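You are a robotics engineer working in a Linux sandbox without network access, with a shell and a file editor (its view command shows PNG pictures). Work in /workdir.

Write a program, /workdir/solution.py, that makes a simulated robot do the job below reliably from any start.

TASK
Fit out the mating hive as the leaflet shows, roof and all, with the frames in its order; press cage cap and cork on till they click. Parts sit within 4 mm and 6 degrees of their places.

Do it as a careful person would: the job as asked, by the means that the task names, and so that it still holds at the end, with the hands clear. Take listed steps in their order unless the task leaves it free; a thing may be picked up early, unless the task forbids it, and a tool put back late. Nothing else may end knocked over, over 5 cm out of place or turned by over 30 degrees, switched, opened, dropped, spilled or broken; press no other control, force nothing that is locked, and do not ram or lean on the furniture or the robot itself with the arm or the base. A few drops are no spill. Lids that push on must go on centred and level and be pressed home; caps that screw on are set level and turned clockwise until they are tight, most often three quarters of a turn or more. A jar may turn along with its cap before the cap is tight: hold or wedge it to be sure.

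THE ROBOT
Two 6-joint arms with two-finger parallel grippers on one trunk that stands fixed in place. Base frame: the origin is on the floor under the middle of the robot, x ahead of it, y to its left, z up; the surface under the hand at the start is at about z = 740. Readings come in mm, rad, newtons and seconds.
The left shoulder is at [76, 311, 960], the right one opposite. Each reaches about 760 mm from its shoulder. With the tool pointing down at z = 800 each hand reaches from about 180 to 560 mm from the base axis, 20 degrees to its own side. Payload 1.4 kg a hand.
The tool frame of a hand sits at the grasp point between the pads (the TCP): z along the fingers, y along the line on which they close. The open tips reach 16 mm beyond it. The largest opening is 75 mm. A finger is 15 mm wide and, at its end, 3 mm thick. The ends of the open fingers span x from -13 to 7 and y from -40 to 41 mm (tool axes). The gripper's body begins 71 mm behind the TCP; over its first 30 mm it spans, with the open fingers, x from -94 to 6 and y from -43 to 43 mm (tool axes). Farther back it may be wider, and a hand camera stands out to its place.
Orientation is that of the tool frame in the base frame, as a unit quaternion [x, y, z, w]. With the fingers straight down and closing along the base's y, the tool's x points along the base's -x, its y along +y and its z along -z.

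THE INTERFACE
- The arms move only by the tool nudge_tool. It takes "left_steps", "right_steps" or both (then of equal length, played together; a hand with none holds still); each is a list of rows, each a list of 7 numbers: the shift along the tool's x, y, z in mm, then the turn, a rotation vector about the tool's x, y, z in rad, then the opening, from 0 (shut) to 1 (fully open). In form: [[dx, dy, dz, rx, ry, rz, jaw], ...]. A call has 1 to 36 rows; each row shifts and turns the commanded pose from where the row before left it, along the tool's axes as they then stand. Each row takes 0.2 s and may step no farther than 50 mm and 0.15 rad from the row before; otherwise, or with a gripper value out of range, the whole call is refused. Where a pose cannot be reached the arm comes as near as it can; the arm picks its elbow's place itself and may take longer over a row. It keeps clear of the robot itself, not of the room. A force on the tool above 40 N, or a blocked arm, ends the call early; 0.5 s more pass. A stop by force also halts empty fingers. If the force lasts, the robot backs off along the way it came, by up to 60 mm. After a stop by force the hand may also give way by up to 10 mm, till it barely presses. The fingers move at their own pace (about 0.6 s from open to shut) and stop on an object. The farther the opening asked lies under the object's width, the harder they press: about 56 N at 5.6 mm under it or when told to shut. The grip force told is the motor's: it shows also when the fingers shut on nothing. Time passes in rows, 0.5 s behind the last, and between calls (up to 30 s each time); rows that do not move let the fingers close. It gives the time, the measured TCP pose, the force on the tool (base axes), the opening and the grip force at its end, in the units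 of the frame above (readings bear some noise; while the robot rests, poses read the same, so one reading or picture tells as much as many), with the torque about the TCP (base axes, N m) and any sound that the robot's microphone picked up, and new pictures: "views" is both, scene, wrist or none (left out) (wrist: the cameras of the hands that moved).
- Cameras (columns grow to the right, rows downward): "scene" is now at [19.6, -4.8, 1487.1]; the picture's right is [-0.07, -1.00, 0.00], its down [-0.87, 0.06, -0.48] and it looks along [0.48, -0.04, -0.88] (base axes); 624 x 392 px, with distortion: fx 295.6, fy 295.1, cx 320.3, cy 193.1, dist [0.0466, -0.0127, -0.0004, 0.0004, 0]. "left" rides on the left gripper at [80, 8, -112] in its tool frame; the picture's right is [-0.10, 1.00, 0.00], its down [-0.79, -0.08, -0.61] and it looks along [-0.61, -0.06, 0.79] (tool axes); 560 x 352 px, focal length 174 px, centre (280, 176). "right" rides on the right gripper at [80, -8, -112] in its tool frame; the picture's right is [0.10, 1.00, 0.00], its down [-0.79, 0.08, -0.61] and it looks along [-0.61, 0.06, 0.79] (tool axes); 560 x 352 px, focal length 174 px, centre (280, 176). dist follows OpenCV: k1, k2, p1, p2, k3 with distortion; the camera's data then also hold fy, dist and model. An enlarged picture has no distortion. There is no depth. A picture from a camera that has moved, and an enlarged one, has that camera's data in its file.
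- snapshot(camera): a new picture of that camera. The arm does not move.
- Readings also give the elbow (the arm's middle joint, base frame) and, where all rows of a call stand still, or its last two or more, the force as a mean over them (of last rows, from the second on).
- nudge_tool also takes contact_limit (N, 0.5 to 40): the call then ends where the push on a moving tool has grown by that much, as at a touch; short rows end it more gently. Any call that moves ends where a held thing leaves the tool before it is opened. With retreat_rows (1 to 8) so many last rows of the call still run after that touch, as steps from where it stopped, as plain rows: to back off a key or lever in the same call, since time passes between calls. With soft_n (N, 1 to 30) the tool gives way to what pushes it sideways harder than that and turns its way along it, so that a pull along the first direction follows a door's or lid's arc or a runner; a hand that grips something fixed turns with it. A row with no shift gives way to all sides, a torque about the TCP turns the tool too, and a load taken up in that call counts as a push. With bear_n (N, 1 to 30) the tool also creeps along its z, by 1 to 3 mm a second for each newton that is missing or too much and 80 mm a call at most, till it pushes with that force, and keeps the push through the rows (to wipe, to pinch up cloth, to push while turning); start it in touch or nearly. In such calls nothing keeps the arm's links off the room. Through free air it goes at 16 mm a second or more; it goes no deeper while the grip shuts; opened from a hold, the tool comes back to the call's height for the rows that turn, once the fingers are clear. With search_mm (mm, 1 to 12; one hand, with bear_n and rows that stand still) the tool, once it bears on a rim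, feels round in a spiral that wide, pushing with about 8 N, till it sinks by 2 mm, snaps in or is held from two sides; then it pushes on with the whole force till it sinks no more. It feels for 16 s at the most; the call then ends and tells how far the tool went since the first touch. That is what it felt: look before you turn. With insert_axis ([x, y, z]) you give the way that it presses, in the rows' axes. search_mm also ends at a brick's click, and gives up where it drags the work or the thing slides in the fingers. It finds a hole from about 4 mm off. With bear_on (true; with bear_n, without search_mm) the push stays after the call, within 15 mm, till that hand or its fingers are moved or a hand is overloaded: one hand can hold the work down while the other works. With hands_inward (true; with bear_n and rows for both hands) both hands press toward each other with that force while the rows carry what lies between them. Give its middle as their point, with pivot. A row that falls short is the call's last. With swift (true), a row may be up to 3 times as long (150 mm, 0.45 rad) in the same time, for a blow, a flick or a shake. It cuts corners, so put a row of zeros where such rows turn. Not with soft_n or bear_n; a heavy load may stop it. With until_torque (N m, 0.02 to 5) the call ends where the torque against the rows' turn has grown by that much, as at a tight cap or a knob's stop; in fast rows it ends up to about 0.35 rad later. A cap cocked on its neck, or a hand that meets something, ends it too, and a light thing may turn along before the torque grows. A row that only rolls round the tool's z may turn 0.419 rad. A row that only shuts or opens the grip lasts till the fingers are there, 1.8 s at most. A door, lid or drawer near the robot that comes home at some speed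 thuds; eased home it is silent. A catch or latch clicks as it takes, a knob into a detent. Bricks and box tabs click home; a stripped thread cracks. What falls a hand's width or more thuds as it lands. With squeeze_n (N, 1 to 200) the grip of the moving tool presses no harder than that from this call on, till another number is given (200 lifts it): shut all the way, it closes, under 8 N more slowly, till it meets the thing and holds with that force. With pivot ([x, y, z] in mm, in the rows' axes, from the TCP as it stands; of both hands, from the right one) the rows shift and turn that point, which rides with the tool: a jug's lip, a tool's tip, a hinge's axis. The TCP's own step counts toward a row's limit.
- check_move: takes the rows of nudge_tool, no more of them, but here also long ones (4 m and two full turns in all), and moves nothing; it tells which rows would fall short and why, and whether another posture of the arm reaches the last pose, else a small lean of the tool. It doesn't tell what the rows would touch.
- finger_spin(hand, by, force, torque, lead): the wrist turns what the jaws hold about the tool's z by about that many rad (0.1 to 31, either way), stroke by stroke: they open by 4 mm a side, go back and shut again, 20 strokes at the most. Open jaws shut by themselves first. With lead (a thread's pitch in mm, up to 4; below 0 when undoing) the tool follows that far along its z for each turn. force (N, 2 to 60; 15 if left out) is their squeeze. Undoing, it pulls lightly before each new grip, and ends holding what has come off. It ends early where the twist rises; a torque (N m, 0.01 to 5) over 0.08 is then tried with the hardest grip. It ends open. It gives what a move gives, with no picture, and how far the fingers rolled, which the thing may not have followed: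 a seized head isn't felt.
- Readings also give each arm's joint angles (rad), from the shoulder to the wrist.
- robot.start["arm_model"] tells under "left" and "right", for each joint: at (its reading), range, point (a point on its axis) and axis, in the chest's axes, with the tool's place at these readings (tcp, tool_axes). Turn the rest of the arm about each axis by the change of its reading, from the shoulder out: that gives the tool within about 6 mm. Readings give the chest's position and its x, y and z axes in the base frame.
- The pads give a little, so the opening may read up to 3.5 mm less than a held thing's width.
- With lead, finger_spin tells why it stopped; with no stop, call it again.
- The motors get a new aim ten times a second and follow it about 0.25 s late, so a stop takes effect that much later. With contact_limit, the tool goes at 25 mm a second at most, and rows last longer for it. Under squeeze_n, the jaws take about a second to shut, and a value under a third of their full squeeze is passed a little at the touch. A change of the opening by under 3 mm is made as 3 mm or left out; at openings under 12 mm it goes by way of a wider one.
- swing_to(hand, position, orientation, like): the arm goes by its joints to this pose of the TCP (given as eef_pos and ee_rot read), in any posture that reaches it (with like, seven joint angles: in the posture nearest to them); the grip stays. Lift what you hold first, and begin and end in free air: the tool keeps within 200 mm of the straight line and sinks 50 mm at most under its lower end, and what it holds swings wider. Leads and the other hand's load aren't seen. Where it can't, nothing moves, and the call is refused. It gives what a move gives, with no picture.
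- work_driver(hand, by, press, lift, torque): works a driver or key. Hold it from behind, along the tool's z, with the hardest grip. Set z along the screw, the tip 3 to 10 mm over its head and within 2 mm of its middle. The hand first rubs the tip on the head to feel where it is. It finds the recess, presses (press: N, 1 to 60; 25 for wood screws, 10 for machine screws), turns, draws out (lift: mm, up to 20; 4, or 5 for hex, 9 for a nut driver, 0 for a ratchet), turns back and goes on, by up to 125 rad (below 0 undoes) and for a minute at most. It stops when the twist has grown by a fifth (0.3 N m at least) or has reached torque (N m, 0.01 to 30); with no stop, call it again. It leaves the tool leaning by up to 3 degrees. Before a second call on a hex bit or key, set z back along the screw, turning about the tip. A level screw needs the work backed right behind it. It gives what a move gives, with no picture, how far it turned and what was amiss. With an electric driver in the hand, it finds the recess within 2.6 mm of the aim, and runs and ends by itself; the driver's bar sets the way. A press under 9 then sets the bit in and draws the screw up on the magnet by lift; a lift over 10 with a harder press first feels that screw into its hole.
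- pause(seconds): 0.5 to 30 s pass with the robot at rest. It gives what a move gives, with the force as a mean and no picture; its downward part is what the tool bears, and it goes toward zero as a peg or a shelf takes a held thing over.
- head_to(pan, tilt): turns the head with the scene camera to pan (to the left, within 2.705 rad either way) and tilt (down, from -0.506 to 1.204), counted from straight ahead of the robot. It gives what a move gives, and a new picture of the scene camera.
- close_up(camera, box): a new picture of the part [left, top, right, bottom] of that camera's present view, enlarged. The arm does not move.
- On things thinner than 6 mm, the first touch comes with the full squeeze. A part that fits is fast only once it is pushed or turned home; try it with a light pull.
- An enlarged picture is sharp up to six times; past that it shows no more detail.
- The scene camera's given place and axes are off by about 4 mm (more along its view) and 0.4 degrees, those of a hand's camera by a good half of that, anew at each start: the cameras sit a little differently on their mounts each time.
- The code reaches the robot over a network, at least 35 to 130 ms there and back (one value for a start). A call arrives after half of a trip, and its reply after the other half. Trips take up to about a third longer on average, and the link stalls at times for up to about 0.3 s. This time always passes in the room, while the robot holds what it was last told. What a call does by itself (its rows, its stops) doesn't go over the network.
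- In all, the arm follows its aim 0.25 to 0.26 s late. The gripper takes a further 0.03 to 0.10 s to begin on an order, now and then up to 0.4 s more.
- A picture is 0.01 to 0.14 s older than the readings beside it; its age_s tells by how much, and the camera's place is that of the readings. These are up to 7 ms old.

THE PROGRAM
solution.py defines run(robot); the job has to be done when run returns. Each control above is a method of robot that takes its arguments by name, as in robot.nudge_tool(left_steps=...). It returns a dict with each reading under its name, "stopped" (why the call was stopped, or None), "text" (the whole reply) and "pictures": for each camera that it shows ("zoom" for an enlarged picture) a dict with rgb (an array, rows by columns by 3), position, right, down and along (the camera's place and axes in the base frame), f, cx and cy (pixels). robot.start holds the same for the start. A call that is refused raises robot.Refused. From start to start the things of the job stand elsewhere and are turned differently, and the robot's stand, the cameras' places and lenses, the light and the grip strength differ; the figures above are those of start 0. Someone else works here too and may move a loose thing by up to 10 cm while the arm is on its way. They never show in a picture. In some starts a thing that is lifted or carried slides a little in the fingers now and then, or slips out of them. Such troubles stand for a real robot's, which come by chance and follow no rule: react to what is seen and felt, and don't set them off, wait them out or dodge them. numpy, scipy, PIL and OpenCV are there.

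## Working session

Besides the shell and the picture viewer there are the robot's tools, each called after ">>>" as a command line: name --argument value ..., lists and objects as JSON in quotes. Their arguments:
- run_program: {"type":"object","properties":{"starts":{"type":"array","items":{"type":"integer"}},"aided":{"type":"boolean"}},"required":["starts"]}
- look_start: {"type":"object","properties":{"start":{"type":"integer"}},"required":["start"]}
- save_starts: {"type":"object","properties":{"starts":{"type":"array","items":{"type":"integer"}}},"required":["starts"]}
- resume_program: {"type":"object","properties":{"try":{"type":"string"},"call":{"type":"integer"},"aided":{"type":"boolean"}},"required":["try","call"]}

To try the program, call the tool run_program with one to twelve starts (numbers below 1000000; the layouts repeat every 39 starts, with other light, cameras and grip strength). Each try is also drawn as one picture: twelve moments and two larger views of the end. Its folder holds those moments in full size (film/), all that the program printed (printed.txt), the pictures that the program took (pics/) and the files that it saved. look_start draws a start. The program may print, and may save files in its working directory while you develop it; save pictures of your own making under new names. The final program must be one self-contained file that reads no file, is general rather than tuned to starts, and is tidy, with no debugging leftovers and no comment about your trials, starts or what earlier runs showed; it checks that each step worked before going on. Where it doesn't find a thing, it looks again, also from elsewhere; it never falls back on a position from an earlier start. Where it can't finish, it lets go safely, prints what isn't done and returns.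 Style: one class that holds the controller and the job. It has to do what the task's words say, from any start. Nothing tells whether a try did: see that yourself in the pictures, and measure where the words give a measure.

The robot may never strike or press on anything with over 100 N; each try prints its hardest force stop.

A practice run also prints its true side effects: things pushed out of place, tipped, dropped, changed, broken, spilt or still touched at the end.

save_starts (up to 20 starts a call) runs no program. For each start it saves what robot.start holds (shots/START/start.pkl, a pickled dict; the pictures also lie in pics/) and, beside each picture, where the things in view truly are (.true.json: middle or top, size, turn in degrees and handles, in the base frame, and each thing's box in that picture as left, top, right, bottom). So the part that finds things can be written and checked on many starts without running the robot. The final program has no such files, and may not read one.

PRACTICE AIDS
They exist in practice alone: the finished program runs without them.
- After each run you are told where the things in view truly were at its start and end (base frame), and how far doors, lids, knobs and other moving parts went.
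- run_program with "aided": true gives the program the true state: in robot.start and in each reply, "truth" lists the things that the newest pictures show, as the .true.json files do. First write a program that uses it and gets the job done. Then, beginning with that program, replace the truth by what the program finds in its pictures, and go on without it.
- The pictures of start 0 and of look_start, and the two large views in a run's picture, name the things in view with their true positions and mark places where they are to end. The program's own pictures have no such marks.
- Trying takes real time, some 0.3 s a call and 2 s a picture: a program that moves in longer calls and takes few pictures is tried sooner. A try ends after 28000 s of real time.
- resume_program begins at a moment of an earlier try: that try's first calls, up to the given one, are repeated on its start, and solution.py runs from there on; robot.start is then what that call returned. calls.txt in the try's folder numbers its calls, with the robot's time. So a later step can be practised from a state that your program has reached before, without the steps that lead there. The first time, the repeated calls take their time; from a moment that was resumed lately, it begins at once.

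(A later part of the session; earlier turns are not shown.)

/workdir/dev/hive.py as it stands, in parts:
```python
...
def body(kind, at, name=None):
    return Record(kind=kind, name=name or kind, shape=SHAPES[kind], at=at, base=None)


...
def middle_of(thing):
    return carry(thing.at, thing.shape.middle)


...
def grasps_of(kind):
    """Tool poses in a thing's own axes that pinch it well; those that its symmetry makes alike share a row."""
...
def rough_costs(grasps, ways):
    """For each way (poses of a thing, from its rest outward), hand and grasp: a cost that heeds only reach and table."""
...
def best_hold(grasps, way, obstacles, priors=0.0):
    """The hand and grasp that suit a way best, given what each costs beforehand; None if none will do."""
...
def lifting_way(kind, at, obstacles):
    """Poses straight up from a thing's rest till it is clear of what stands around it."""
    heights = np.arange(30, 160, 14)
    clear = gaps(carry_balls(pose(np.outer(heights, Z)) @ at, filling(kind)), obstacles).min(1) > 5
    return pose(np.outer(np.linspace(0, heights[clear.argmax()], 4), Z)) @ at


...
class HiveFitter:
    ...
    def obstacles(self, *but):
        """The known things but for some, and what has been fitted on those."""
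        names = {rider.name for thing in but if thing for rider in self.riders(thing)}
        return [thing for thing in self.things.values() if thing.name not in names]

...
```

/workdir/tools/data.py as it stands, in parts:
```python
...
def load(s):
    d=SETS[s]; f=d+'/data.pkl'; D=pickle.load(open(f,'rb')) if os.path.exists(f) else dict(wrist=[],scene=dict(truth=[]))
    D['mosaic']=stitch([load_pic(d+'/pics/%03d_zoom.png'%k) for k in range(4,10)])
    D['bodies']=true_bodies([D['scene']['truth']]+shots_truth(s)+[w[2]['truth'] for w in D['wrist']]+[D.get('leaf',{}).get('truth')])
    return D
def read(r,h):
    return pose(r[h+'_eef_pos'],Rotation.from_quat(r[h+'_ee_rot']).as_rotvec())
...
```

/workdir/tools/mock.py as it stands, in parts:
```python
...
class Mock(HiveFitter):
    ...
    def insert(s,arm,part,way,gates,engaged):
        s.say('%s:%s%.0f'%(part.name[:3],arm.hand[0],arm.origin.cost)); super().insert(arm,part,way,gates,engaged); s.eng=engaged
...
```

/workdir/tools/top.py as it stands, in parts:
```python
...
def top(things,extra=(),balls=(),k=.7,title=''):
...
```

View /workdir/runs/029_start29/film.png

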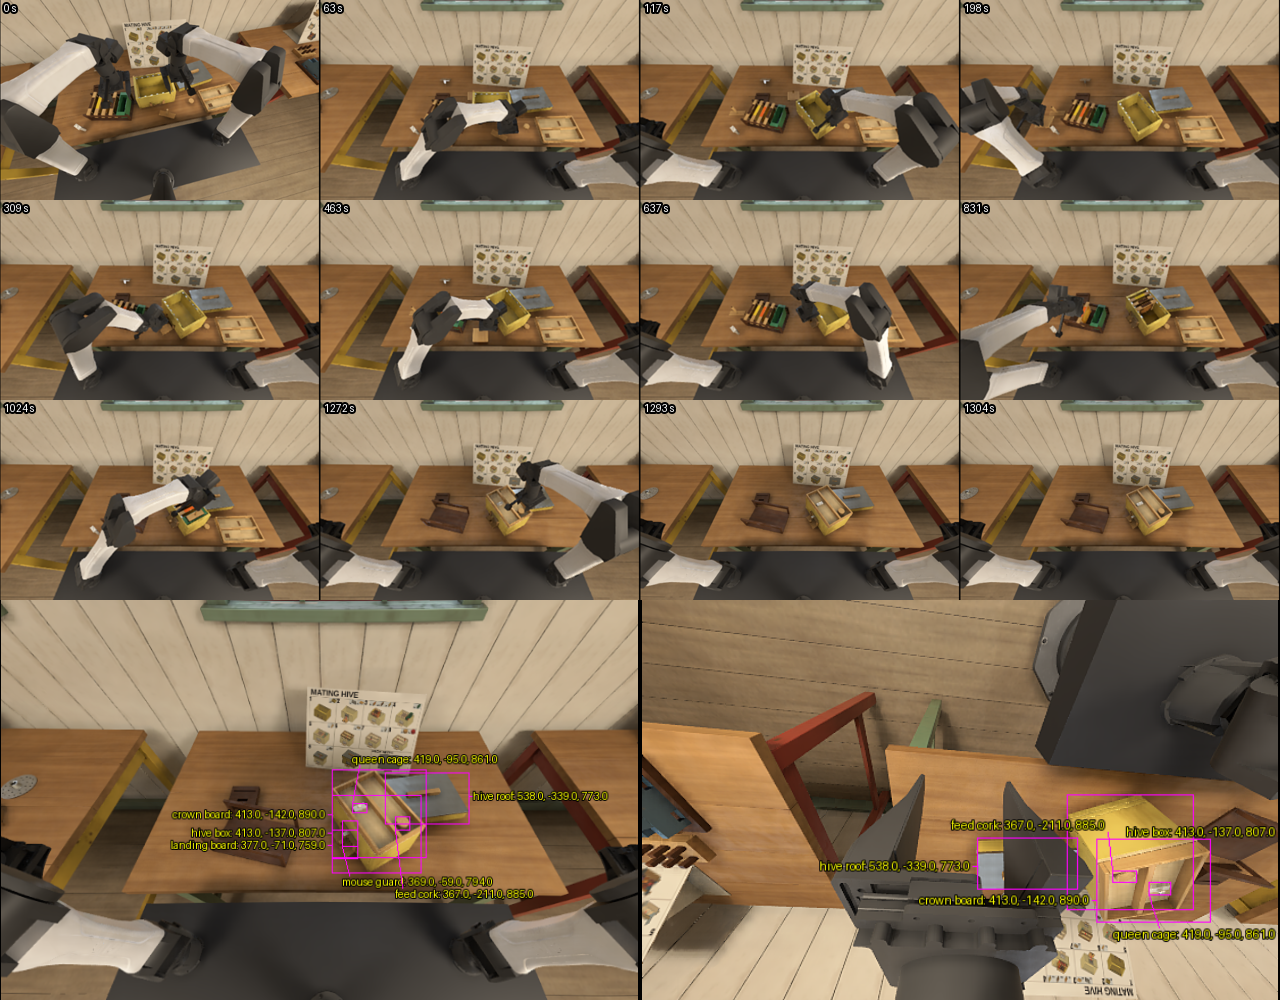

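```bash
cd /workdir; cat src/60_plan.py
```

```text
# ---------------------------------------------------------------- clearances

ROBOT = body("robot", pose())


def gaps(balls, bodies, far=40.0):
    """Distance from each ball to the nearest body, up to a limit."""
    flat = np.array(balls.reshape(-1, 4).T, np.float32, order="C")
    points, radii, least = flat[:3], flat[3], np.full(flat.shape[1], far, np.float32)
    for thing in bodies:
        form, corners = thing.shape, np.float32(corners_of(thing))[..., None]
        near = np.flatnonzero(np.maximum(corners.min(0) - points, points - corners.max(0)).max(0) < least + radii)
        if len(near):
            local = np.float32(thing.at[:3, :3].T @ (points[:, near] - thing.at[:3, 3:]))
            offsets = np.abs(local[:, None] - np.float32(form.middles.T[..., None]))
            offsets[0, form.round] = np.hypot(offsets[0, form.round], offsets[1, form.round])
            offsets[1, form.round] = 0
            outside = offsets - np.float32(form.halves.T[..., None])
            distance = np.sqrt((np.maximum(outside, 0) ** 2).sum(0)) + np.minimum(outside.max(0), 0)
            least[near] = np.minimum(least[near], distance.min(0) - radii[near])
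    return least.reshape(balls.shape[:-1])


def over_table(balls):
    return (balls[..., 2] - balls[..., 3] - TABLE).min(-1)


def off_table(points, ground):
    """How far points reach beyond the lines that bound the table's top."""
    return (points[..., :2] @ ground[:, :2].T + ground[:, 2]).max((-1, -2))


def off_robot(balls):
    """How far the balls stay from where the robot's guard against itself begins."""
    return gaps(np.concatenate([balls[..., :3], balls[..., 3:].clip(20)], -1), [ROBOT]).min(-1)


@cache
def filling(kind):
    """Balls that fill a thing's outline."""
    form = SHAPES[kind]
    counts = np.ceil(2 * form.half / np.clip(form.half.max() / 3.5, 12, 30)).astype(int)
    cell = form.half / counts
    middles = np.array(list(product(*[np.linspace(-h, h, n) for h, n in zip(form.half - cell, counts)]))) + form.middle
    balls = np.c_[middles, np.full(len(middles), 0.8 * np.linalg.norm(cell))]
    return balls[gaps(balls, [body(kind, pose())]) < 0]


# ---------------------------------------------------------------- grasps

def all_round(middle, width, cost):
    return [(middle, np.array([np.cos(a), np.sin(a), 0]), width, cost) for a in np.arange(6) * np.pi / 6]


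# Where the fingers may pinch a thing: the middle, the line of closing, the width, and how poor a hold it is.
FRAME_PINCHES = [((0, 0, 87), X, 19, 0), ((0, 22, 87), X, 19, 1.5), ((0, 67, 89), Z, 10, 5), ((0, 54, 50), X, 19, 6)]
PINCHES = {
    "box": ([((x, 0, 120), X, 14.4, 0) for x in (-111.8, 111.8)]
            + [((x, y, 110), Y, 14.5, 1) for x in (-80, -10, 75) for y in (-72.7, 72.7)]),
    "rack": [((x, 68.5, 89), Y, 11, abs(x) / 60) for x in (-117, -80, -40, 0, 40, 80, 117)],
    "guard": ([((0, -17, 47), X, 12, 0), ((0, -21, 52), X, 12, 0.5)]
              + [((side * x, -2, z), Y, 4, 0.5) for x, z in ((22, 46), (31, 38), (32, 48)) for side in (1, -1)]),
    "landing board": [((0, -30, 19), X, 14, 0), ((0, -30, 19), Y, 14, 0.3)],
    "foundation frame": FRAME_PINCHES, "brood frame": FRAME_PINCHES, "honey frame": FRAME_PINCHES,
    "feeder": [((0, 0, 84), X, 46, 0), ((21.25, 0, 82), X, 3.5, 0.5), ((21.25, -20, 82), X, 3.5, 1.5),
               ((21.25, 20, 82), X, 3.5, 1.5), ((0, 66, 89), Z, 10, 4)],
    "float": all_round((0, 0, 78), 11.4, 0) + all_round((0, 0, 40), 11.4, 1),
    "crown board": [((x, 0, 18), Y, 11, abs(x) / 20) for x in (-25, 0, 25)],
    "cage": ([((0, 0, 62), X, 18, 0), ((0, 13, 62), X, 18, 1), ((0, 0, 62), Y, 40, 0.5), ((0, 10, 40), X, 12, 1),
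              ((0, 0, 30), Y, 34, 1)] + all_round((0, 0, 69), 11.4, 1)),
    "cap": [((0, 0, 8), X, 19, 0), ((0, 0, 6), Z, 12, 1)],
    "cork": [((0, 0, 18), X, 35.6, 0), ((0, 0, 12), Z, 24, 1)],
    "roof": [((0, 0, 57), Y, 17, 0), ((14, 0, 57), Y, 17, 2)]}
PAD = np.array([(x, 0, z, 0) for x in np.arange(-5, 6, 2) for z in np.arange(-5, 16, 2)], float)
SPARE_OPENINGS = np.array([9, 15, 26])
BACKING = pose(np.outer([0, 14, 32, 55], -Z))
HANDS = list(SIDE)
CAMERA_SIGHT = np.array([-0.58, 0, 0.81])
DETOUR = 6  # the cost of setting a thing down on its way


@cache
def grasps_of(kind):
    """Tool poses in a thing's own axes that pinch it well; those that its symmetry makes alike share a row."""
    options = []
    for middle, axis, width, cost in PINCHES[kind]:
        for angle, flip, shallow in product(np.arange(30) * 12 * DEG, (1, -1), (1, 6, 10, 13)):
            along = carry(spin(axis, angle), X if axis[2] else Z)
            options.append((frame_of(middle - shallow * along, flip * axis, along), width, cost))
    tools, widths, costs = (np.array(column) for column in zip(*options))
    itself = [body(kind, pose())]
    own = gaps(carry_balls(tools[:, None] @ BACKING, hand_balls("left", widths[:, None] + 8)), itself, 4.0).min((1, 2))
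    pads = PAD + np.multiply.outer(widths[:, None] / 2 - 1.2, [0, 1, 0, 0])
    area = 4 * (gaps(carry_balls(tools, pads), itself, 1.0) < 0).sum(1)
    keep = (own > 2) & (area >= 36)
    tools = likenesses(kind) @ tools[keep, None]
    return Record(tools=tools.reshape(-1, 4, 4), alike=tools.shape[1], widths=np.repeat(widths[keep], tools.shape[1]),
                  costs=np.repeat(costs[keep] + (4 - own[keep]) / 2 + 130 / area[keep], tools.shape[1]))


def shun(options, tool):
    """Makes the grasps or strokes dearer that resemble one which has failed."""
    offsets = inverse(tool) @ options.tools
    near = np.exp(-(turn_of(offsets) ** 2).sum(1) / 0.3 ** 2 - (offsets[:, :3, 3] ** 2).sum(1) / 15 ** 2)
    options.costs = options.costs + 3 * np.repeat(near.reshape(-1, options.alike).max(1), options.alike)


def strain(room):
    """The cost of coming close to a joint's limit."""
    return np.where(room > 0.05, 2 * ((0.3 - room).clip(0) / 0.2) ** 2 + ((0.12 - room).clip(0) / 0.03) ** 2, np.inf)


def crowding(margin):
    """The cost of coming close to another thing."""
    return np.where(margin > 1, ((8 - margin).clip(0) / 4) ** 2, np.inf)


def awkwardness(tools):
    """The cost of fingers that lean, and of a camera that looks at them from low down."""
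    return 1 + tools[..., 2, 2] + 7 * (0.6 + tools[..., 2, :3] @ CAMERA_SIGHT).clip(0)


def rough_costs(grasps, ways):
    """For each way (poses of a thing, from its rest outward), hand and grasp: a cost that heeds only reach and table."""
    costs, heights = np.full((len(ways), 2, len(grasps.tools)), np.inf), {}
    for row, way in zip(costs, ways):
        level = way[0, 2].round(3).tobytes()
        if level not in heights:
            heights[level] = over_table(carry_balls(way[0] @ grasps.tools, hand_balls("left", grasps.widths + 9)))
        above = np.flatnonzero(heights[level] > 0.5)
        for side, hand in enumerate(HANDS):
            some = above[solve(hand, way[0] @ grasps.tools[above])[1] > 0.05]
            tools = np.array([way[0] @ grasps.tools[some] @ BACKING[-1], *(way[[0, -1], None] @ grasps.tools[some])])
            row[side, some] = strain(solve(hand, tools)[1].min(0)) + grasps.costs[some] + awkwardness(tools[1])
    return costs


def exact_costs(tools, widths, way, hand, obstacles):
    """What nearness to other things adds to the cost of some grasps, and the best opening for each."""
    empty, laden = way[0] @ tools[:, None] @ BACKING, way @ tools[:, None]
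    q, room = solve(hand, np.concatenate([empty, laden], 1))
    links = arm_balls(hand, q)[..., 4:, :]

    def hands(poses, spare):
        return carry_balls(poses, hand_balls(hand, widths[:, None] + spare))

    def clearance(balls):
        return gaps(balls, obstacles, 13.0).min((1, 2))

    margins = np.array([np.minimum(clearance(hands(empty, spare)), spare / 2) for spare in SPARE_OPENINGS])
    margin = np.minimum(margins.max(0), np.minimum(clearance(hands(laden, 0)), clearance(links) - 4))
    balls = np.concatenate([hands(np.concatenate([empty, laden], 1), 9), links], 2)
    own = off_robot(balls).min(1)
    allowed = (own > 3) & (room.min(1) > 0.05) & (over_table(balls[:, :, 2 * len(FINGER):]).min(1) > 6)
    spare = SPARE_OPENINGS[(margins + 0.02 * SPARE_OPENINGS[:, None]).argmax(0)]
    return np.where(allowed, crowding(margin) + ((40 - own).clip(0) / 10) ** 2, np.inf), widths + spare


def refine(costs, openings, merits, grasps, way, obstacles):
    """Makes the most promising rough costs (by hand and grasp) of a way exact; those then have an opening."""
    for side, hand in enumerate(HANDS):
        if not openings[side].any():
            some = np.flatnonzero(np.isfinite(costs[side]))
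            balls = carry_balls(way[0] @ grasps.tools[some], hand_balls(hand, grasps.widths[some] + 9))
            costs[side, some[(gaps(balls, obstacles, 2.0).min(1) < 1) | (off_robot(balls) < 3)]] = np.inf
    merits = np.where(openings > 0, np.inf, costs + merits)
    sides, best = np.unravel_index(np.argsort(merits, axis=None)[:min(30, np.isfinite(merits).sum())], merits.shape)
    for side in set(sides):
        some = best[sides == side]
        extra, openings[side, some] = exact_costs(grasps.tools[some], grasps.widths[some], way, HANDS[side], obstacles)
        costs[side, some] += extra


def best_hold(grasps, way, obstacles, priors=0.0):
    """The hand and grasp that suit a way best, given what each costs beforehand; None if none will do."""
    costs = rough_costs(grasps, [way])[0] + priors
    openings = np.zeros_like(costs)
    while np.isfinite(costs).any():
        side, index = np.unravel_index(costs.argmin(), costs.shape)
        if openings[side, index]:
            return Record(hand=HANDS[side], tool=grasps.tools[index], width=grasps.widths[index], leave=way, join=way,
                          openings=[openings[side, index]] * 2, cost=costs[side, index])
        refine(costs, openings, 0, grasps, way, obstacles)
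    return None


def choose_moves(grasps, start, goals, stops, obstacles, ground):
    """The best chain of moves that takes a thing from a way to one of the goals, if need be by some stops.

    Each move tells the hand, the grasp, the ways that it leaves and joins, and the opening at both.
    """
    def first_costs(some):
        risks = ((off_table(np.array([way[:1, :3, 3] for way in some]), ground) + 130).clip(0) / 50) ** 2
        return rough_costs(grasps, some).reshape(len(some), -1, grasps.alike) + risks[:, None, None]

    ways, count = [start, *goals], len(grasps.tools)
    ends, costs = np.arange(1, len(ways)), first_costs(ways)
    openings, moves, least = np.zeros_like(costs), None, np.inf

    def best_chain(length):
        layers = [np.array([0])] + [np.arange(ends[-1] + 1, len(ways))] * (length - 1) + [ends]
        least, reached, holding = costs.min(2), [np.zeros(1)], []
        for here, there in zip(layers, layers[1:]):
            holding.append((reached[-1][:, None] + least[here]).min(0))
            reached.append((holding[-1] + least[there]).min(1))
        row, chain = ends[reached[-1].argmin()], []
        for layer, held, before in zip(layers[-2::-1], holding[::-1], reached[-2::-1]):
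            hold = (held + least[row]).argmin()
            chain.insert(0, (layer[(before + least[layer, hold]).argmin()], row, hold))
            row = chain[0][0]
        return reached[-1].min(), chain

    def move(source, target, hold):
        options = [hold * grasps.alike + costs[row, hold].argmin() for row in (source, target)]
        first, second = (grasps.tools[option % count] for option in options)
        return Record(hand=HANDS[options[0] // count], tool=first, width=grasps.widths[options[0] % count],
                      leave=ways[source], join=ways[target] @ second @ inverse(first),
                      openings=[openings[row].ravel()[option] for row, option in zip((source, target), options)],
                      cost=costs[[source, target], hold].min(1).sum())

    for length in (1, 2, 3) if goals else ():
        if moves and least < costs[0].min() + costs[ends].min() + (DETOUR + 2.5) * (length - 1):
            break
        if length == 2:
            more = stops() if np.isfinite(costs[0]).any() and np.isfinite(costs[1:]).any() else []
            if not more:
                break
            ways, costs = ways + more, np.r_[costs, first_costs(more)]
            openings = np.r_[openings, np.zeros_like(costs[-len(more):])]
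        for _ in range(120):
            total, chain = best_chain(length)
            if total + DETOUR * (length - 1) >= least:
                break
            unsure = [(row, other) for *rows, hold in chain for row, other in (rows, rows[::-1])
                      if not openings[row, hold, costs[row, hold].argmin()]]
            if not unsure:
                moves, least = [move(*link) for link in chain], total + DETOUR * (length - 1)
            for row, other in unsure:
                merits = np.repeat(costs[other].min(1), grasps.alike).reshape(2, count)
                refine(costs[row].reshape(2, count), openings[row].reshape(2, count), merits, grasps, ways[row], obstacles)
    return moves


def lifting_way(kind, at, obstacles):
    """Poses straight up from a thing's rest till it is clear of what stands around it."""
    heights = np.arange(30, 160, 14)
    clear = gaps(carry_balls(pose(np.outer(heights, Z)) @ at, filling(kind)), obstacles).min(1) > 5
    return pose(np.outer(np.linspace(0, heights[clear.argmax()], 4), Z)) @ at


def free_stops(kind, rest, obstacles, kept_clear, ground):
    """Ways to set a thing down in one of its rests where the table is free."""
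    spots = np.array(list(product(np.arange(230, 700, 20), np.arange(-660, 661, 20), [0])))
    turned = spin(Z, np.arange(0, full_turn(kind, rest), 30 * DEG)) @ rest
    balls = carry_balls(pose(spots)[:, None] @ turned, filling(kind))
    room = np.minimum(gaps(balls, obstacles, 60.0).min(-1), gaps(balls, kept_clear, 60.0).min(-1) + 12)
    reach = np.min([np.abs(np.linalg.norm((spots - shoulder(hand))[:, :2], axis=1) - 400) for hand in HANDS], axis=0)
    merit = np.where((off_table(balls, ground) < -20) & (room > 15), room - (reach[:, None] - 80).clip(0) / 4, -np.inf)
    stops = []
    while np.isfinite(merit).any() and len(stops) < 200:
        best = merit.max(1).argmax()
        stops += [pose(np.outer([0, 12, 30], Z) + spots[best]) @ at for at in turned[np.isfinite(merit[best])]]
        merit[np.linalg.norm(spots - spots[best], axis=1) < 70] = -np.inf
    return stops


# ---------------------------------------------------------------- paths through free air

def span(hand, first, second):
    """A measure (mm) of the way between two postures."""
    levers = np.array([480, 480, 400, 330, 300, 260])
    return np.linalg.norm((first - second) * levers, axis=-1)


def find_path(hand, start, end, clearance, dice):
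    """Postures from start to end whose straight joins keep clear; clearance gives the margin of postures."""
    def clear(firsts, seconds):
        counts = (span(hand, firsts, seconds) / 18).astype(int) + 2
        join = np.repeat(np.arange(len(counts)), counts)
        shares = np.concatenate([np.linspace(0, 1, count) for count in counts])[:, None]
        postures = firsts[join] + shares * (seconds - firsts)[join]
        needed = np.minimum(*(margin + wanted / 140 * span(hand, postures, q) - 1.5 for margin, q in zip(at_ends, (start, end))))
        return np.bincount(join, clearance(postures) < needed.clip(max=wanted)) == 0

    def grow(tree):
        """Adds branches, mostly upward ones, to a list of paths."""
        stems = [tree[k] for k in dice.integers(len(tree), size=100)]
        tips = np.array([stem[-1] for stem in stems])
        tools, wander = forward(hand, tips), dice.uniform(0, 1, (100, 1)) ** 2
        turned = pose(turn=0.45 * wander * dice.normal(size=(100, 3))) @ tools
        turned[:, :3, 3] = tools[:, :3, 3] + 80 * wander * dice.normal(size=(100, 3)) + np.outer(dice.uniform(0, 180, 100), Z)
        postures, room = solve(hand, turned)
        postures[room < 0.06] = tips[room < 0.06] + 0.15 * dice.normal(size=((room < 0.06).sum(), 6))
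        good = (solve(hand, forward(hand, postures))[1] > 0.06) & clear(tips, postures)
        tree += [np.r_[stems[k], postures[[k]]] for k in np.flatnonzero(good)]

    def length(path):
        return span(hand, path[:-1], path[1:]).sum() + 40 * len(path)

    def shortened(path):
        skip = np.flatnonzero(clear(np.tile(path[0], (len(path) - 1, 1)), path[1:])).max(initial=0) + 1
        return np.r_[path[:1], shortened(path[skip:])] if skip < len(path) - 1 else path[[0, -1]]

    at_ends, outs, ins = clearance(np.array([start, end])), [start[None]], [end[None]]
    for wanted in (28, 28, 28, 28, 14, 14, 14, 7, 7, 7, 7, 3, 3, 3):
        firsts, seconds = (np.array([path[-1] for path in tree]) for tree in (outs, ins))
        joins = span(hand, firsts[:, None], seconds)
        totals = np.add.outer(*([length(path) for path in tree] for tree in (outs, ins))) + joins
        some = np.r_[np.argsort(totals, axis=None)[:30], np.argsort(joins, axis=None)[:20], dice.permutation(joins.size)[:25]]
        for batch in np.array_split(sorted(set(some), key=totals.item), len(some) // 15 + 1):
            first, second = np.unravel_index(batch, totals.shape)
            for k in np.flatnonzero(clear(firsts[first], seconds[second]))[:1]:
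                return shortened(np.r_[outs[first[k]], ins[second[k]][::-1]])
        grow(outs)
        grow(ins)
    return None
```

```bash
cd /workdir; cat src/62_slide.py; cat tools/mock.py
```

```text
# ---------------------------------------------------------------- sliding things over the table

RUBS = {"box": 6.0, "rack": 3.5, "roof": 2.5}  # the force (N) that it takes
BEARING = 6.0  # the force (N) with which the fingers bear on a thing to draw it along
PUSHER = np.concatenate([np.linspace(tip, root, 12) for tip, root in (  # balls that stand for the shut fingers
    ((3, 0, 13, 3), (-1, 0, -21, 9)), ((-3, 0, 13, 3), (-20, 0, -21, 12)), ((-9, 0, 7, 4), (-39, 0, -21, 9)))])
STRIDE, STRIDES_A_STAGE, STAGES = 2.5, 8, 6
FINGER_ERRORS = pose([(0, 0, 0), (2, 2, -3), (-2, -2, 1)])
RACK_LEEWAY = 35  # how far the rack may be slid and still be in its place
SHOVABLE = ("guard", "landing board", "roof", "crown board")


def wrench_at(points, forces):
    return np.concatenate(np.broadcast_arrays(forces, np.cross(points, forces)), -1)


def drag_loads(kind, poses, points):
    """The wrench (base axes) that a hand must give at each of some points to slide a thing through poses."""
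    feet = carry(poses, SHAPES[kind].hull)
    rubs = RUBS[kind] * unit(np.gradient(feet, axis=0)) * [1, 1, 0]
    twisting = np.cross(feet - points[:, None], rubs).mean(1) * Z
    return wrench_at(points, rubs.mean(1)) + np.c_[0 * twisting, twisting]


def choose_stroke(kind, route, obstacles):
    """The hold that takes a thing farthest along a route; None if there is none."""
    grasps = grasps_of(kind)
    for count in np.unique(np.ceil(len(route) * np.array([0.1, 0.2, 0.3, 0.4, 0.5, 0.65, 0.8, 1])).astype(int).clip(2))[::-1]:
        way = route[:count]
        hold = best_hold(grasps, way, obstacles, rough_costs(grasps, [way[::-1]])[0])
        if hold:
            return hold
    return None


def touch(form, at, tools):
    """Where the shut fingers come nearest to a thing: the gap, the point, and the direction in which they would press."""
    each, balls = np.arange(len(tools)), carry(tools, PUSHER[:, :3])
    local = np.float32((balls - at[..., None, :3, 3]) @ at[..., :3, :3])[:, :, None]
    toward = local.clip(*np.float32([form.middles - form.halves, form.middles + form.halves])) - local
    toward = toward.reshape(len(tools), len(PUSHER) * len(form.pieces), 3)
    apart = np.sqrt(np.einsum("nkj,nkj->nk", toward, toward)) - np.repeat(PUSHER[:, 3], len(form.pieces))
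    nearest = apart.argmin(1)
    toward = (at[..., :3, :3] @ toward[each, nearest, :, None])[..., 0]
    return apart[each, nearest], balls[each, nearest // len(form.pieces)] + toward, unit(toward)


def shoved(thing, tools, directions):
    """The poses of a thing at each stage of level strokes against its side; NaN once the fingers ride over or under it."""
    form, at, poses = thing.shape, np.tile(thing.at, (len(tools), 1, 1)), []
    gyration, tools = 0.55 * np.linalg.norm(form.half[:2] if thing.at[2, 2] > 0.9 else form.half), tools.copy()
    for _ in range(STAGES * STRIDES_A_STAGE):
        tools[:, :3, 3] += STRIDE * directions
        some = np.flatnonzero(np.isfinite(at[:, 0, 3]))
        gap, point, normal = touch(form, at[some], tools[some])
        some, gap, point, normal = (column[gap < 0] for column in (some, gap, point, normal))
        middle = carry(at[some], form.middle)
        lever = np.cross(Z, point - middle) / gyration
        sticking = directions[some] - lever * ((lever * directions[some]).sum(1) / (1 + (lever ** 2).sum(1)))[:, None]
        facing, wanted = (np.arctan2(v[:, 1], v[:, 0]) for v in (normal, sticking))
        angle = facing + wrap(wanted - facing).clip(-0.4, 0.4)
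        force = np.c_[np.cos(angle), np.sin(angle), 0 * angle]
        twist = 0.7 * (lever * force).sum(1)
        amount = -gap / ((force + lever * twist[:, None]) * normal).sum(1).clip(0.2)
        at[some] = pose(middle + amount[:, None] * force, np.outer(amount * twist / gyration, Z)) @ pose(-middle) @ at[some]
        at[some[(normal[:, 2] < -0.55) | (normal[:, 2] > 0.25)]] = np.nan
        poses.append(at.copy())
    return np.array(poses[STRIDES_A_STAGE - 1::STRIDES_A_STAGE])


def lowered(thing, tools):
    """Tool poses moved down till the shut fingers meet a thing."""
    for _ in range(8):
        tools = pose(np.outer(touch(thing.shape, thing.at, tools)[0].clip(max=20), -Z)) @ tools
    return tools


def drawn(thing, tools, directions):
    """The poses of a thing at each stage of strokes that bear on it; NaN where the fingers would slip or tip it."""
    gap, point, normal = touch(thing.shape, thing.at, lowered(thing, pose(5 * Z) @ tools))
    corners = corners_of(thing)
    feet = corners[corners[:, 2] < TABLE + 4, None, :2] + list(product((-6, 6), repeat=2))
    footing = ConvexHull(feet.reshape(-1, 2)).equations
    force = 0.6 * directions - Z
    holds = (gap < 1) & ((unit(force) * normal).sum(1) > 0.85) & (normal[:, 2] < -0.6)
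    for foot in (point, point + (point[:, 2:] - TABLE) * force):
        holds &= (foot[:, :2] @ footing[:, :2].T + footing[:, 2]).max(1) < 0
    lengths = STRIDE * STRIDES_A_STAGE * np.arange(1, STAGES + 1)
    return pose(np.multiply.outer(lengths, np.where(holds[:, None], directions, np.nan))) @ thing.at


def random_strokes(thing, bearing, dice):
    """Level strokes of the shut fingers on a thing or against it: tool poses, shifts, kinds, what each does, and its cost."""
    corners, count = corners_of(thing), 20000
    tips = dice.uniform(corners.min(0) + [-20, -20, 4], corners.max(0) + [20, 20, 8], (count, 3))
    azimuths, tilts, rolls = dice.uniform((0, 0, -1.8), (2 * np.pi, 1, 1.8), (count, 3)).T
    tools = pose(tips, np.outer(azimuths, Z)) @ spin(Y, np.pi - 75 * DEG * tilts ** 0.6) @ spin(Z, rolls) @ pose(-14.5 * Z)
    tools = tools[np.abs(gaps(carry_balls(tools, PUSHER), [thing]).min(1) - 9) < 3]
    tools = lowered(thing, tools) if bearing else tools
    balls = carry_balls(pose(6 * Z * bearing) @ tools[:, None] @ BACKING, hand_balls("left", 0))
    clear = np.minimum(gaps(balls, [thing], 6.0).min((1, 2)) - 1, over_table(balls[:, 0]) - 6 * bearing)
    tools = np.repeat(tools[clear > 2][:4000 // len(thing.shape.pieces)], 2, axis=0)
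    turns = dice.uniform(-1, 1, len(tools)) * (np.pi if bearing else 1.3)
    directions = unit((spin(Z, turns)[:, :3, :3] @ touch(thing.shape, thing.at, tools)[2][..., None])[..., 0] * [1, 1, 0])
    directions = carry(spin(Z, turns), X) if bearing else directions
    outcomes = np.array([(drawn if bearing else shoved)(thing, tools @ error, directions) for error in FINGER_ERRORS])
    stages, some = np.nonzero(np.abs(np.diff(outcomes[0], axis=0, prepend=[0 * tools + thing.at])).max((-1, -2)) > 0.05)
    ends, lengths = outcomes[:, stages, some], STRIDE * STRIDES_A_STAGE * (stages + 1)
    spreads = np.linalg.norm(np.ptp(carry(ends, thing.shape.hull), axis=0), axis=-1).max(-1)
    columns = (tools[some], lengths[:, None] * directions[some], np.full(len(some), bearing), ends[0] @ inverse(thing.at),
               3 + 3 * bearing + lengths / 60 + spreads / 6)
    return [column[spreads < 40] for column in columns]


@cache
def strokes_of(kind, up):
    """Strokes for a thing that rests with one of its directions pointing up."""
    thing, dice = body(kind, resting(kind, unit(np.array(up)))), np.random.default_rng(0)
    thing.shape = shape([part for part in thing.shape.pieces if part.paint != PAINT["black"]])
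    batches = [random_strokes(thing, bearing, dice) for bearing in [True] * 6 + [False] * 12 * (kind in SHOVABLE)]
    columns = [np.concatenate(column) for column in zip(*batches)]
    tools, shifts, bearing, changes, costs = (column[np.argsort(columns[-1])] for column in columns)
    return Record(kind=kind, rest=thing.at, tools=tools, shifts=shifts, bearing=bearing, changes=changes, costs=costs, alike=1)


def strokes_from(strokes, place, hand):
    """The numbers of the strokes that a hand reaches on a thing at a place, and what each costs there."""
    wrists = strokes.tools[:, :3, 3] - strokes.tools[:, :3, :3] @ WRIST_TO_TCP
    some = np.flatnonzero(np.linalg.norm(wrists - carry(inverse(place), shoulder(hand)), axis=1) < 605)
    some = some[::len(some) // 25000 + 1]
    some = some[solve(hand, place @ strokes.tools[some])[1] > 0.04]
    rooms = np.min([solve(hand, place @ pose(k * strokes.shifts[some]) @ strokes.tools[some])[1] for k in (0, 1)], axis=0)
    return some[rooms > 0.04], (strokes.costs[some] + 10 * (0.25 - rooms).clip(0))[rooms > 0.04]


def clear_stroke(strokes, place, hand, numbers, obstacles):
    """The first of some strokes on a thing at a place that keeps clear of all else; None if none does."""
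    shares = np.linspace(0, 1, 6)
    ways = place @ pose(shares[:, None] * strokes.shifts[numbers, None]) @ strokes.tools[numbers, None]
    tools = np.concatenate([ways, ways[:, :1] @ BACKING[2:], ways[:, -1:] @ BACKING[2:]], 1)
    postures, rooms = solve(hand, tools)
    balls = np.concatenate([carry_balls(tools, hand_balls(hand, 0)), arm_balls(hand, postures)[..., 4:, :]], -2)
    margins = np.min([gaps(balls, obstacles, 8.0).min(-1), off_robot(balls) - 10, over_table(balls[..., 2 * len(FINGER):, :]),
                      150 * rooms], (0, 2))
    for number, way in zip(numbers[margins > 5], ways[margins > 5]):
        poses = place @ between(pose(), strokes.changes[number], shares) @ strokes.rest
        apart = gaps(carry_balls(poses, filling(strokes.kind)), obstacles, 3.0).min(1)
        if apart.min() > apart[0] - 2:
            return Record(hand=hand, bearing=strokes.bearing[number], way=way, poses=poses, options=strokes,
                          tool=strokes.tools[number], place=place @ strokes.changes[number])
    return None


def choose_shoves(thing, priors, obstacles, ground):
    """Chains of strokes that each bring a thing to another place, the most promising first.

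    priors tells what each grasp would cost each hand from then on.
    """
    strokes, grasps = strokes_of(thing.kind, tuple(thing.at[2, :3].round(2))), grasps_of(thing.kind)
    useful = [np.flatnonzero(row)[::row.sum() // 110 + 1] for row in np.isfinite(priors)]

    def cells_of(places):
        return np.round(places[..., :2, 3] / 25) @ [1e4, 100] + np.round(heading(places) / (24 * DEG)) % 15

    def hopes(places):
        lacks = [50 * (0.25 - solve(hand, places[:, None] @ strokes.rest @ grasps.tools[some])[1]).clip(0) + row[some]
                 for hand, some, row in zip(HANDS, useful, priors)]
        return np.concatenate(lacks, 1).min(1) + ((off_table(places[:, None, :3, 3], ground) + 110).clip(0) / 15) ** 2

    place = pose(middle_of(thing) * [1, 1, 0], heading(thing.at @ inverse(strokes.rest)) * Z)
    queue, seen, chain, spent, trials = [], {cells_of(place)}, [], 0, 0
    while True:
        for hand in HANDS:
            numbers, costs = strokes_from(strokes, place, hand)
            numbers, costs = numbers[costs.argsort()], np.sort(costs)
            places = place @ strokes.changes[numbers]
            cells, firsts, which = np.unique(cells_of(places), return_index=True, return_inverse=True)
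            for k, hope in enumerate(hopes(places[firsts])):
                some = np.flatnonzero(which == k)
                some, cost = some[::len(some) // 25 + 1], spent + costs[some].mean()
                heappush(queue, (cost + hope, cells[k], id(chain), hand, cost, chain, place, numbers[some]))
        stroke = None
        while not stroke:
            if not queue or trials > 1500:
                return
            _, cell, _, hand, spent, chain, place, numbers = heappop(queue)
            if cell not in seen:
                stroke, trials = clear_stroke(strokes, place, hand, numbers, obstacles), trials + 1
        seen.add(cell)
        chain, place, trials = [*chain, stroke], stroke.place, trials + 12
        yield chain


def lanes_of(thing, actions):
    """Bodies that stand for the room which some strokes on a thing and some moves of it take up."""
    lanes = []
    for action in actions:
        if hasattr(action, "poses"):
            lanes += [body(thing.kind, at) for at in action.poses[1::2]] + [body("hand", at) for at in action.way[::-5]]
        else:
            lanes += [body("hand", way[k] @ action.tool) for way in (action.leave, action.join) for k in (0, -1)]
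    return lanes


# ---------------------------------------------------------------- where the box should stand

CLEARING = {"roof": 40, "crown board": 25, "guard": 12, "landing board": 8, "cage": 7, "feeder": 6, "float": 5, "cap": 4, "cork": 4}
HANDOVERS = {"roof": np.inf, "crown board": np.inf, "guard": 60}  # the cost of passing a thing to the other hand


def turned_about(thing):
    """Ways of a thing as it lies, were it turned all round at a handy place."""
    level = pose(middle_of(thing) * [-1, -1, 0]) @ thing.at
    return pose((400, 300, 0), np.outer(np.arange(12) * 30 * DEG, Z))[:, None] @ np.array([level, level])


def needs_of(things):
    """For each part still to be fitted: its way in the box's axes, the grasps that suit it, and what it costs to get them."""
    needs, fitted = [], {"box": body("box", pose())}
    for part in STEPS:
        thing, way, grasps = things.get(part.name), fitted[part.base].at @ part.way, grasps_of(part.kind)
        if thing and not thing.base:
            farther = np.linalg.norm([middle_of(thing) - shoulder(hand) for hand in HANDS], axis=1)
            handover = np.where(farther > farther.min() + 40, HANDOVERS.get(part.kind, 14), 0)
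            pickable = np.isfinite(rough_costs(grasps, turned_about(body(part.kind, rests_of(part.kind)[0])))).any((0, 1))
            costs = np.minimum(rough_costs(grasps, [pose(upward(0, 30)) @ thing.at])[0],
                               np.where(pickable, handover[:, None] + 8 + grasps.costs, np.inf))
            costs = np.repeat(costs.reshape(2, -1, grasps.alike).min(2), grasps.alike, axis=1)
            some = np.flatnonzero(np.isfinite(costs).any(0))
            margins = gaps(carry_balls(way[0] @ grasps.tools[some], hand_balls("left", grasps.widths[some] + 9)),
                           fitted.values()).min(1)
            costs[:, some] += crowding(margins)
            some = np.random.default_rng(0).permutation(some[margins > 1])[:200]
            needs.append(Record(way=way, priors=costs[:, some], fitted=list(fitted.values()), grasps=Record(
                tools=grasps.tools[some], widths=grasps.widths[some], costs=grasps.costs[some])))
        fitted[part.name] = body(part.kind, fitted[part.base].at @ part.seat)
    return needs


def floor_gaps(kind, poses, thing):
    """How far a thing stands from the floor that another one would cover in some poses."""
    middle, half = SHAPES[kind].middle[:2], SHAPES[kind].half[:2]
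    balls = carry_balls(thing.at, filling(thing.kind))
    balls = balls[balls[:, 2] < TABLE + 150]
    outside = np.abs(carry(inverse(poses), balls[:, :3])[..., :2] - middle) - half
    return (np.linalg.norm(outside.clip(0), axis=-1) + outside.max(-1).clip(max=0) - balls[:, 3]).min(-1, initial=np.inf)


def smoothed(route):
    """A route with its corners rounded off."""
    fine = np.concatenate([route[:1]] + [between(a, b, np.array([0.5, 1])) for a, b in zip(route, route[1:])])
    return np.array([fine[0], *[between(a, b, 0.5) for a, b in zip(fine, fine[2:])], fine[-1]])


def choose_stand(things, ground, staying, kept_clear=()):
    """A route for the box to where its parts can be fitted best, and the things in its way; some things can't give way."""
    box = things["box"]
    others = [thing for thing in things.values() if thing is not box and not thing.base]
    sweepers = [box] + [thing for thing in things.values() if thing.kind == "landing board" and thing.base]
    offsets = np.stack(np.meshgrid(np.arange(-9, 5), np.arange(-6, 7), np.arange(30), indexing="ij"), -1)
    numbers = np.arange(offsets[..., 0].size).reshape(offsets.shape[:3])
    offsets, start = offsets.reshape(-1, 3), numbers[9, 6, 0]
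    poses = pose(box.at[:3, 3] + offsets * [20, 20, 0], np.outer(heading(box.at) + 12 * DEG * offsets[:, 2], Z))
    apart = np.min([[floor_gaps(own.kind, poses @ inverse(box.at) @ own.at, thing) for thing in others] for own in sweepers], axis=0)
    blocked = apart < np.minimum(apart[:, [start]] - 1, 7)
    prices = np.array([1000 if among(thing, staying) else CLEARING.get(thing.kind, 1000) for thing in others])
    feet = carry(poses, box.shape.hull)
    too_near = (off_table(feet, ground) > -10) | (feet[..., 0].min(1) < 225)
    links = []
    for shift in product((-1, 0, 1), repeat=3):
        ends = np.roll(numbers, shift, (0, 1, 2)).ravel()
        lengths = 0.01 + 0.3 * np.linalg.norm(shift) + prices @ (blocked[:, ends] & ~blocked) + 1000 * too_near[ends]
        links.append(np.c_[lengths, numbers.ravel(), ends][np.abs(offsets[ends] - offsets)[:, :2].max(1) < 2])
    lengths, *pairs = np.concatenate(links).T
    totals, before = dijkstra(csr_matrix((lengths, np.array(pairs, int))), indices=start, return_predecessors=True)
    totals += 4 * (totals > 0) + 500 * np.any([floor_gaps("box", poses, lane) < 5 for lane in kept_clear], axis=0)
    if not all(things[part.name].base for part in STEPS[:2]):
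        totals += prices.clip(max=60) @ np.array([floor_gaps("apron", poses, thing) < 0 for thing in others])
    nodes, needs = np.flatnonzero((totals < totals.min() + 100) & (offsets.sum(1) % 2 == 0)), needs_of(things)
    hopeless = 15 if kept_clear else 150

    def rough(need, nodes):
        return (rough_costs(need.grasps, poses[nodes, None] @ need.way) + need.priors).min((1, 2), initial=np.inf).clip(max=hopeless)

    for need in needs:
        totals[nodes] += rough(need, nodes)
        nodes = nodes[totals[nodes] < totals[nodes].min() + 40]
    lasting, best, least = [thing for thing in others if CLEARING.get(thing.kind, 1000) > 20], start, np.inf
    for node in sorted(nodes, key=totals.__getitem__)[:80]:
        for need in needs:
            if totals[node] < least and need.way[0, 2, 3] < 60 and need.way[0, 1, 3] < -60:
                hive = [body(thing.kind, poses[node] @ thing.at) for thing in need.fitted]
                hold = best_hold(need.grasps, poses[node] @ need.way, lasting + hive, need.priors)
                totals[node] += min(hold.cost if hold else np.inf, hopeless) - rough(need, [node])[0]
        if totals[node] < least:
            best, least = node, totals[node]
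    route = [best]
    while route[0] != start:
        route.insert(0, before[route[0]])
    return Record(route=poses[route], blockers=[thing for thing, hit in zip(others, blocked[:, route].any(1)) if hit])


"planning-only run of the whole job with ideal arms"
from data import *
import traceback
START=pickle.load(open('/workdir/shots/0/start.pkl','rb'))
GROUNDS=pickle.load(open('/workdir/dev/grounds.pkl','rb'))
HEAD=pickle.load(open(sorted(glob.glob('/workdir/runs/027_start7/state*.pkl'),key=len)[-1],'rb'))['head']
def where(): return '<'.join('%s:%d'%(f.name,f.lineno) for f in traceback.extract_stack()[-3:-5:-1])
class Fake: start=START
class Mock(HiveFitter):
    def __init__(s,k,verbose=False):
        W=layouts()[k]
        super().__init__(Fake); s.things=W; s.ground=GROUNDS[k]; s.head=HEAD
        for a in s.arms.values(): a.q=a.aim=solve(a.hand,PARKING[a.hand])[0]; a.parked=True
        s.ev=[]; s.v=verbose; s.rows=0; s.nl=0; s.width=0; s.target=None
    def say(s,t):
        s.ev.append(t)
        if s.v: print('  ',t,flush=True)
    def survey(s): return True
    def relax(s,arm): pass
    def drive(s,arm,path,speed,loads=None):
        P=paced(arm.hand,np.r_[[arm.q],path],speed); s.rows+=len(P)+4; T=forward(arm.hand,P)
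        balls=np.concatenate([carry_balls(T,hand_balls(arm.hand,arm.opening)),arm_balls(arm.hand,P)[:,3:]],1)
        for o in s.obstacles(arm.held,s.target):
            g=gaps(balls,[o]).min()
            if g<-.5: s.say('HIT(%s %.0f %s)'%(o.name,g,where()))
        if over_table(balls).min()<-2: s.say('HIT(table %.0f %s)'%(over_table(balls).min(),where()))
        arm.q=arm.aim=P[-1]; arm.parked=False; arm.opening=arm.jaw if arm.jaw else arm.opening
        s.follow(arm,arm.grip)
    def settle(s,arm,goal,point,weights,within,tries=5):
        q,r=solve(arm.hand,goal)
        if r<0: s.say('UNREACH')
        arm.q=q; s.rows+=10
        if arm.held: arm.held.at=tool_of(arm)@arm.grip
    def set_jaws(s,arm,o): arm.jaw=min(o,75); arm.opening=arm.jaw or s.width-1; s.rows+=5
    def press(s,*a): s.heard='snap'; s.rows+=20
    def look(s,arm,*a,**k): s.nl+=1; return Record(borne={n:(1,100) for n in s.things},views=[])
    def pinch(s,thing,move): s.width=move.width; s.target=thing; return super().pinch(thing,move)
    def drag(s,thing,route): s.say('drag(%s)'%thing.name[:5]); super().drag(thing,route)
    def shove(s,thing,st): s.say('%s(%s,%s%.0f,%.0f)'%('draw' if st.bearing else 'shove',thing.name[:5],st.hand[0],np.linalg.norm((st.way[-1]-st.way[0])[:3,3]),diff(thing.at,st.poses[-1])[5])); s.target=thing; s.arms[st.hand].opening=0; super().shove(thing,st)
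    def move_to_stop(s,thing,m): s.say('stop(%s,%s%.0f)'%(thing.name[:5],m.hand[0],m.cost)); super().move_to_stop(thing,m)
    def insert(s,arm,part,way,gates,engaged):
        s.say('%s:%s%.0f'%(part.name[:3],arm.hand[0],arm.origin.cost)); super().insert(arm,part,way,gates,engaged); s.eng=engaged
    def show(s,arm,near,base):
        super().show(arm,near,base)
        if s.v: print('      show %.2f -> %.2f'%(s.stereo(arm,near),s.stereo(arm,tool_of(arm))))
    def edge_away(s,arm): s.say('EDGE'); return super().edge_away(arm)
    def look_over(s,parts): return True
    def feed(s,arm,at,point,lag=0): s.glide(arm,[at@inverse(arm.grip)],5); return 0
    def inspect(s,part,arm=None):
        th=s.things[part.name]; seat=s.things[part.base].at@part.seat
        if part.name!='guard' or s.eng:
            c=seat@likenesses(part.kind); th.at=c[np.linalg.norm(turn_of(c@inverse(th.at)),axis=1).argmin()]
        return s.sits_right(part)
    def persist(s,action):
        for _ in range(20):
            try:
                if action(): return True
            except RuntimeError as e: s.say('FAIL(%s)'%e); return False
        s.say('FAIL(loop)')
def failed(k):
    m=Mock(k,True)
    for n,(kind,at,base) in pickle.load(open('/tmp/f/%d.pkl'%k,'rb')).items(): m.things[n].at,m.things[n].base=at,base
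    return m
if __name__=='__main__':
    import io,contextlib
    for k in map(int,sys.argv[1:]):
        t=time.time(); m=Mock(k,not os.environ.get('QUIET'))
        try:
            with contextlib.redirect_stdout(sys.stdout if m.v else io.StringIO()): m.run()
        except Exception: m.say(traceback.format_exc())
        if any('FAIL' in e for e in m.ev):
            from top import top
            os.makedirs('/tmp/f',exist_ok=True); pickle.dump({n:(t.kind,t.at,t.base) for n,t in m.things.items()},open('/tmp/f/%d.pkl'%k,'wb'))
            cv2.imwrite('/tmp/f/%d.png'%k,top(m.things.values(),k=.42,title='%d %s'%(k,m.ev[-1][:60])))
        print(k,'%.0fs sim%.0f looks%d'%(time.time()-t,m.rows*.2,m.nl),' '.join(m.ev),flush=True)
```

```bash
cd /workdir/tools; export OMP_NUM_THREADS=1; cat >> mock.py <<'E'
E
python3 - <<'E'
import re
t=open('/workdir/tools/mock.py').read()
t=t.replace("if __name__=='__main__':","""def fromrun(run,n,v=True):
    m=Mock(0,v); fs=sorted(glob.glob('/workdir/runs/%s/state*.pkl'%run),key=lambda f:int(f.split('state')[-1][:-4]))
    f=[f for f in fs if int(f.split('state')[-1][:-4])<=n][-1]; S=pickle.load(open(f,'rb'))
    m.things={n:Record(**{**vars(body(k,at,n)),'base':b}) for n,(k,at,b) in S['things'].items()}; m.ground=S['ground']; m.clicked=S['clicked']
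    return m
if __name__=='__main__':""")
open('/workdir/tools/mock.py','w').write(t)
E
cat top.py | head -30; cat > /tmp/d1.py <<'E'
import sys; sys.path.insert(0,'/workdir/tools')
from mock import *
from top import top
ims=[]
for n in (10,912):
    m=fromrun('029_start29',max(n,19)); ims.append(top(m.things.values(),k=.5,title=str(n)))
    print({n:middle_of(t).round().tolist() for n,t in m.things.items() if n in('cap','box','roof','leaflet')})
cv2.imwrite('/tmp/m.png',np.hstack(ims))
t=m.things['cap']; obs=m.obstacles(t); g=grasps_of('cap')
way=lifting_way('cap',t.at,obs)
print(np.isfinite(rough_costs(g,[way])[0]).sum(1), best_hold(g,way,obs))
print([o.name for o in obs])
for drop in ('box','roof','leaflet'):
    h=best_hold(g,way,[o for o in obs if o.name!=drop and not (drop=='box' and o.base)]); print(drop,h and (h.hand,h.cost,(t.at@h.tool)[:3,2]))
E
python3 /tmp/d1.py
```

```text
from data import *
def top(things,extra=(),balls=(),k=.7,title=''):
    im=np.full((int(760*k),int(1400*k),3),235,np.uint8); P=lambda p:np.c_[(700-p[:,1])*k,(860-p[:,0])*k].round().astype(np.int32)
    col={'yellow':(60,190,210),'wood':(130,180,210),'ply':(150,190,215),'oak':(90,130,170),'dark':(50,60,80),'green':(60,140,40),'white':(255,255,255),'red':(30,30,220),'steel':(150,150,150),'zinc':(160,150,140),'paper':(250,250,250),'lemon':(0,240,240),'orange':(0,130,250),'brown':(30,60,100),'cork':(120,160,200),'comb':(30,80,120),'table':(200,200,255),'black':(0,0,0)}
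    names=list(COLOURS); items=[(carry(t.at,p.corners),col[names[p.paint]]) for t in [*things,*extra] for p in t.shape.pieces]
    for c,co in sorted(items,key=lambda e:e[0][:,2].max()):
        h=cv2.convexHull(P(c)); cv2.fillConvexPoly(im,h,co); cv2.polylines(im,[h],True,(0,0,0),1)
    for b in np.reshape(balls,(-1,4)): cv2.circle(im,tuple(map(int,P(b[None])[0])),max(1,int(b[3]*k)),(255,0,0),1)
    for h in HANDS:
        for r in (520,690): cv2.circle(im,tuple(map(int,P(shoulder(h)[None])[0])),int(r*k),(180,180,180),1)
    cv2.putText(im,title,(5,15),0,.5,(0,0,0)); return im
{'box': [430.0, -46.0, 808.0], 'roof': [530.0, -331.0, 773.0], 'leaflet': [765.0, -122.0, 873.0], 'cap': [603.0, -115.0, 746.0]}
{'box': [410.0, -137.0, 808.0], 'roof': [537.0, -338.0, 773.0], 'leaflet': [765.0, -122.0, 873.0], 'cap': [603.0, -114.0, 746.0]}
[ 4 62] None
['box', 'roof', 'crown board', 'leaflet', 'foundation frame', 'honey frame', 'brood frame', 'second brood frame', 'parts block', 'cork', 'cage', 'landing board', 'float', 'guard', 'rack', 'feeder']
box ('right', np.float64(2.900966200329788), array([ 0.39,  0.11, -0.91]))
roof None
leaflet None
```

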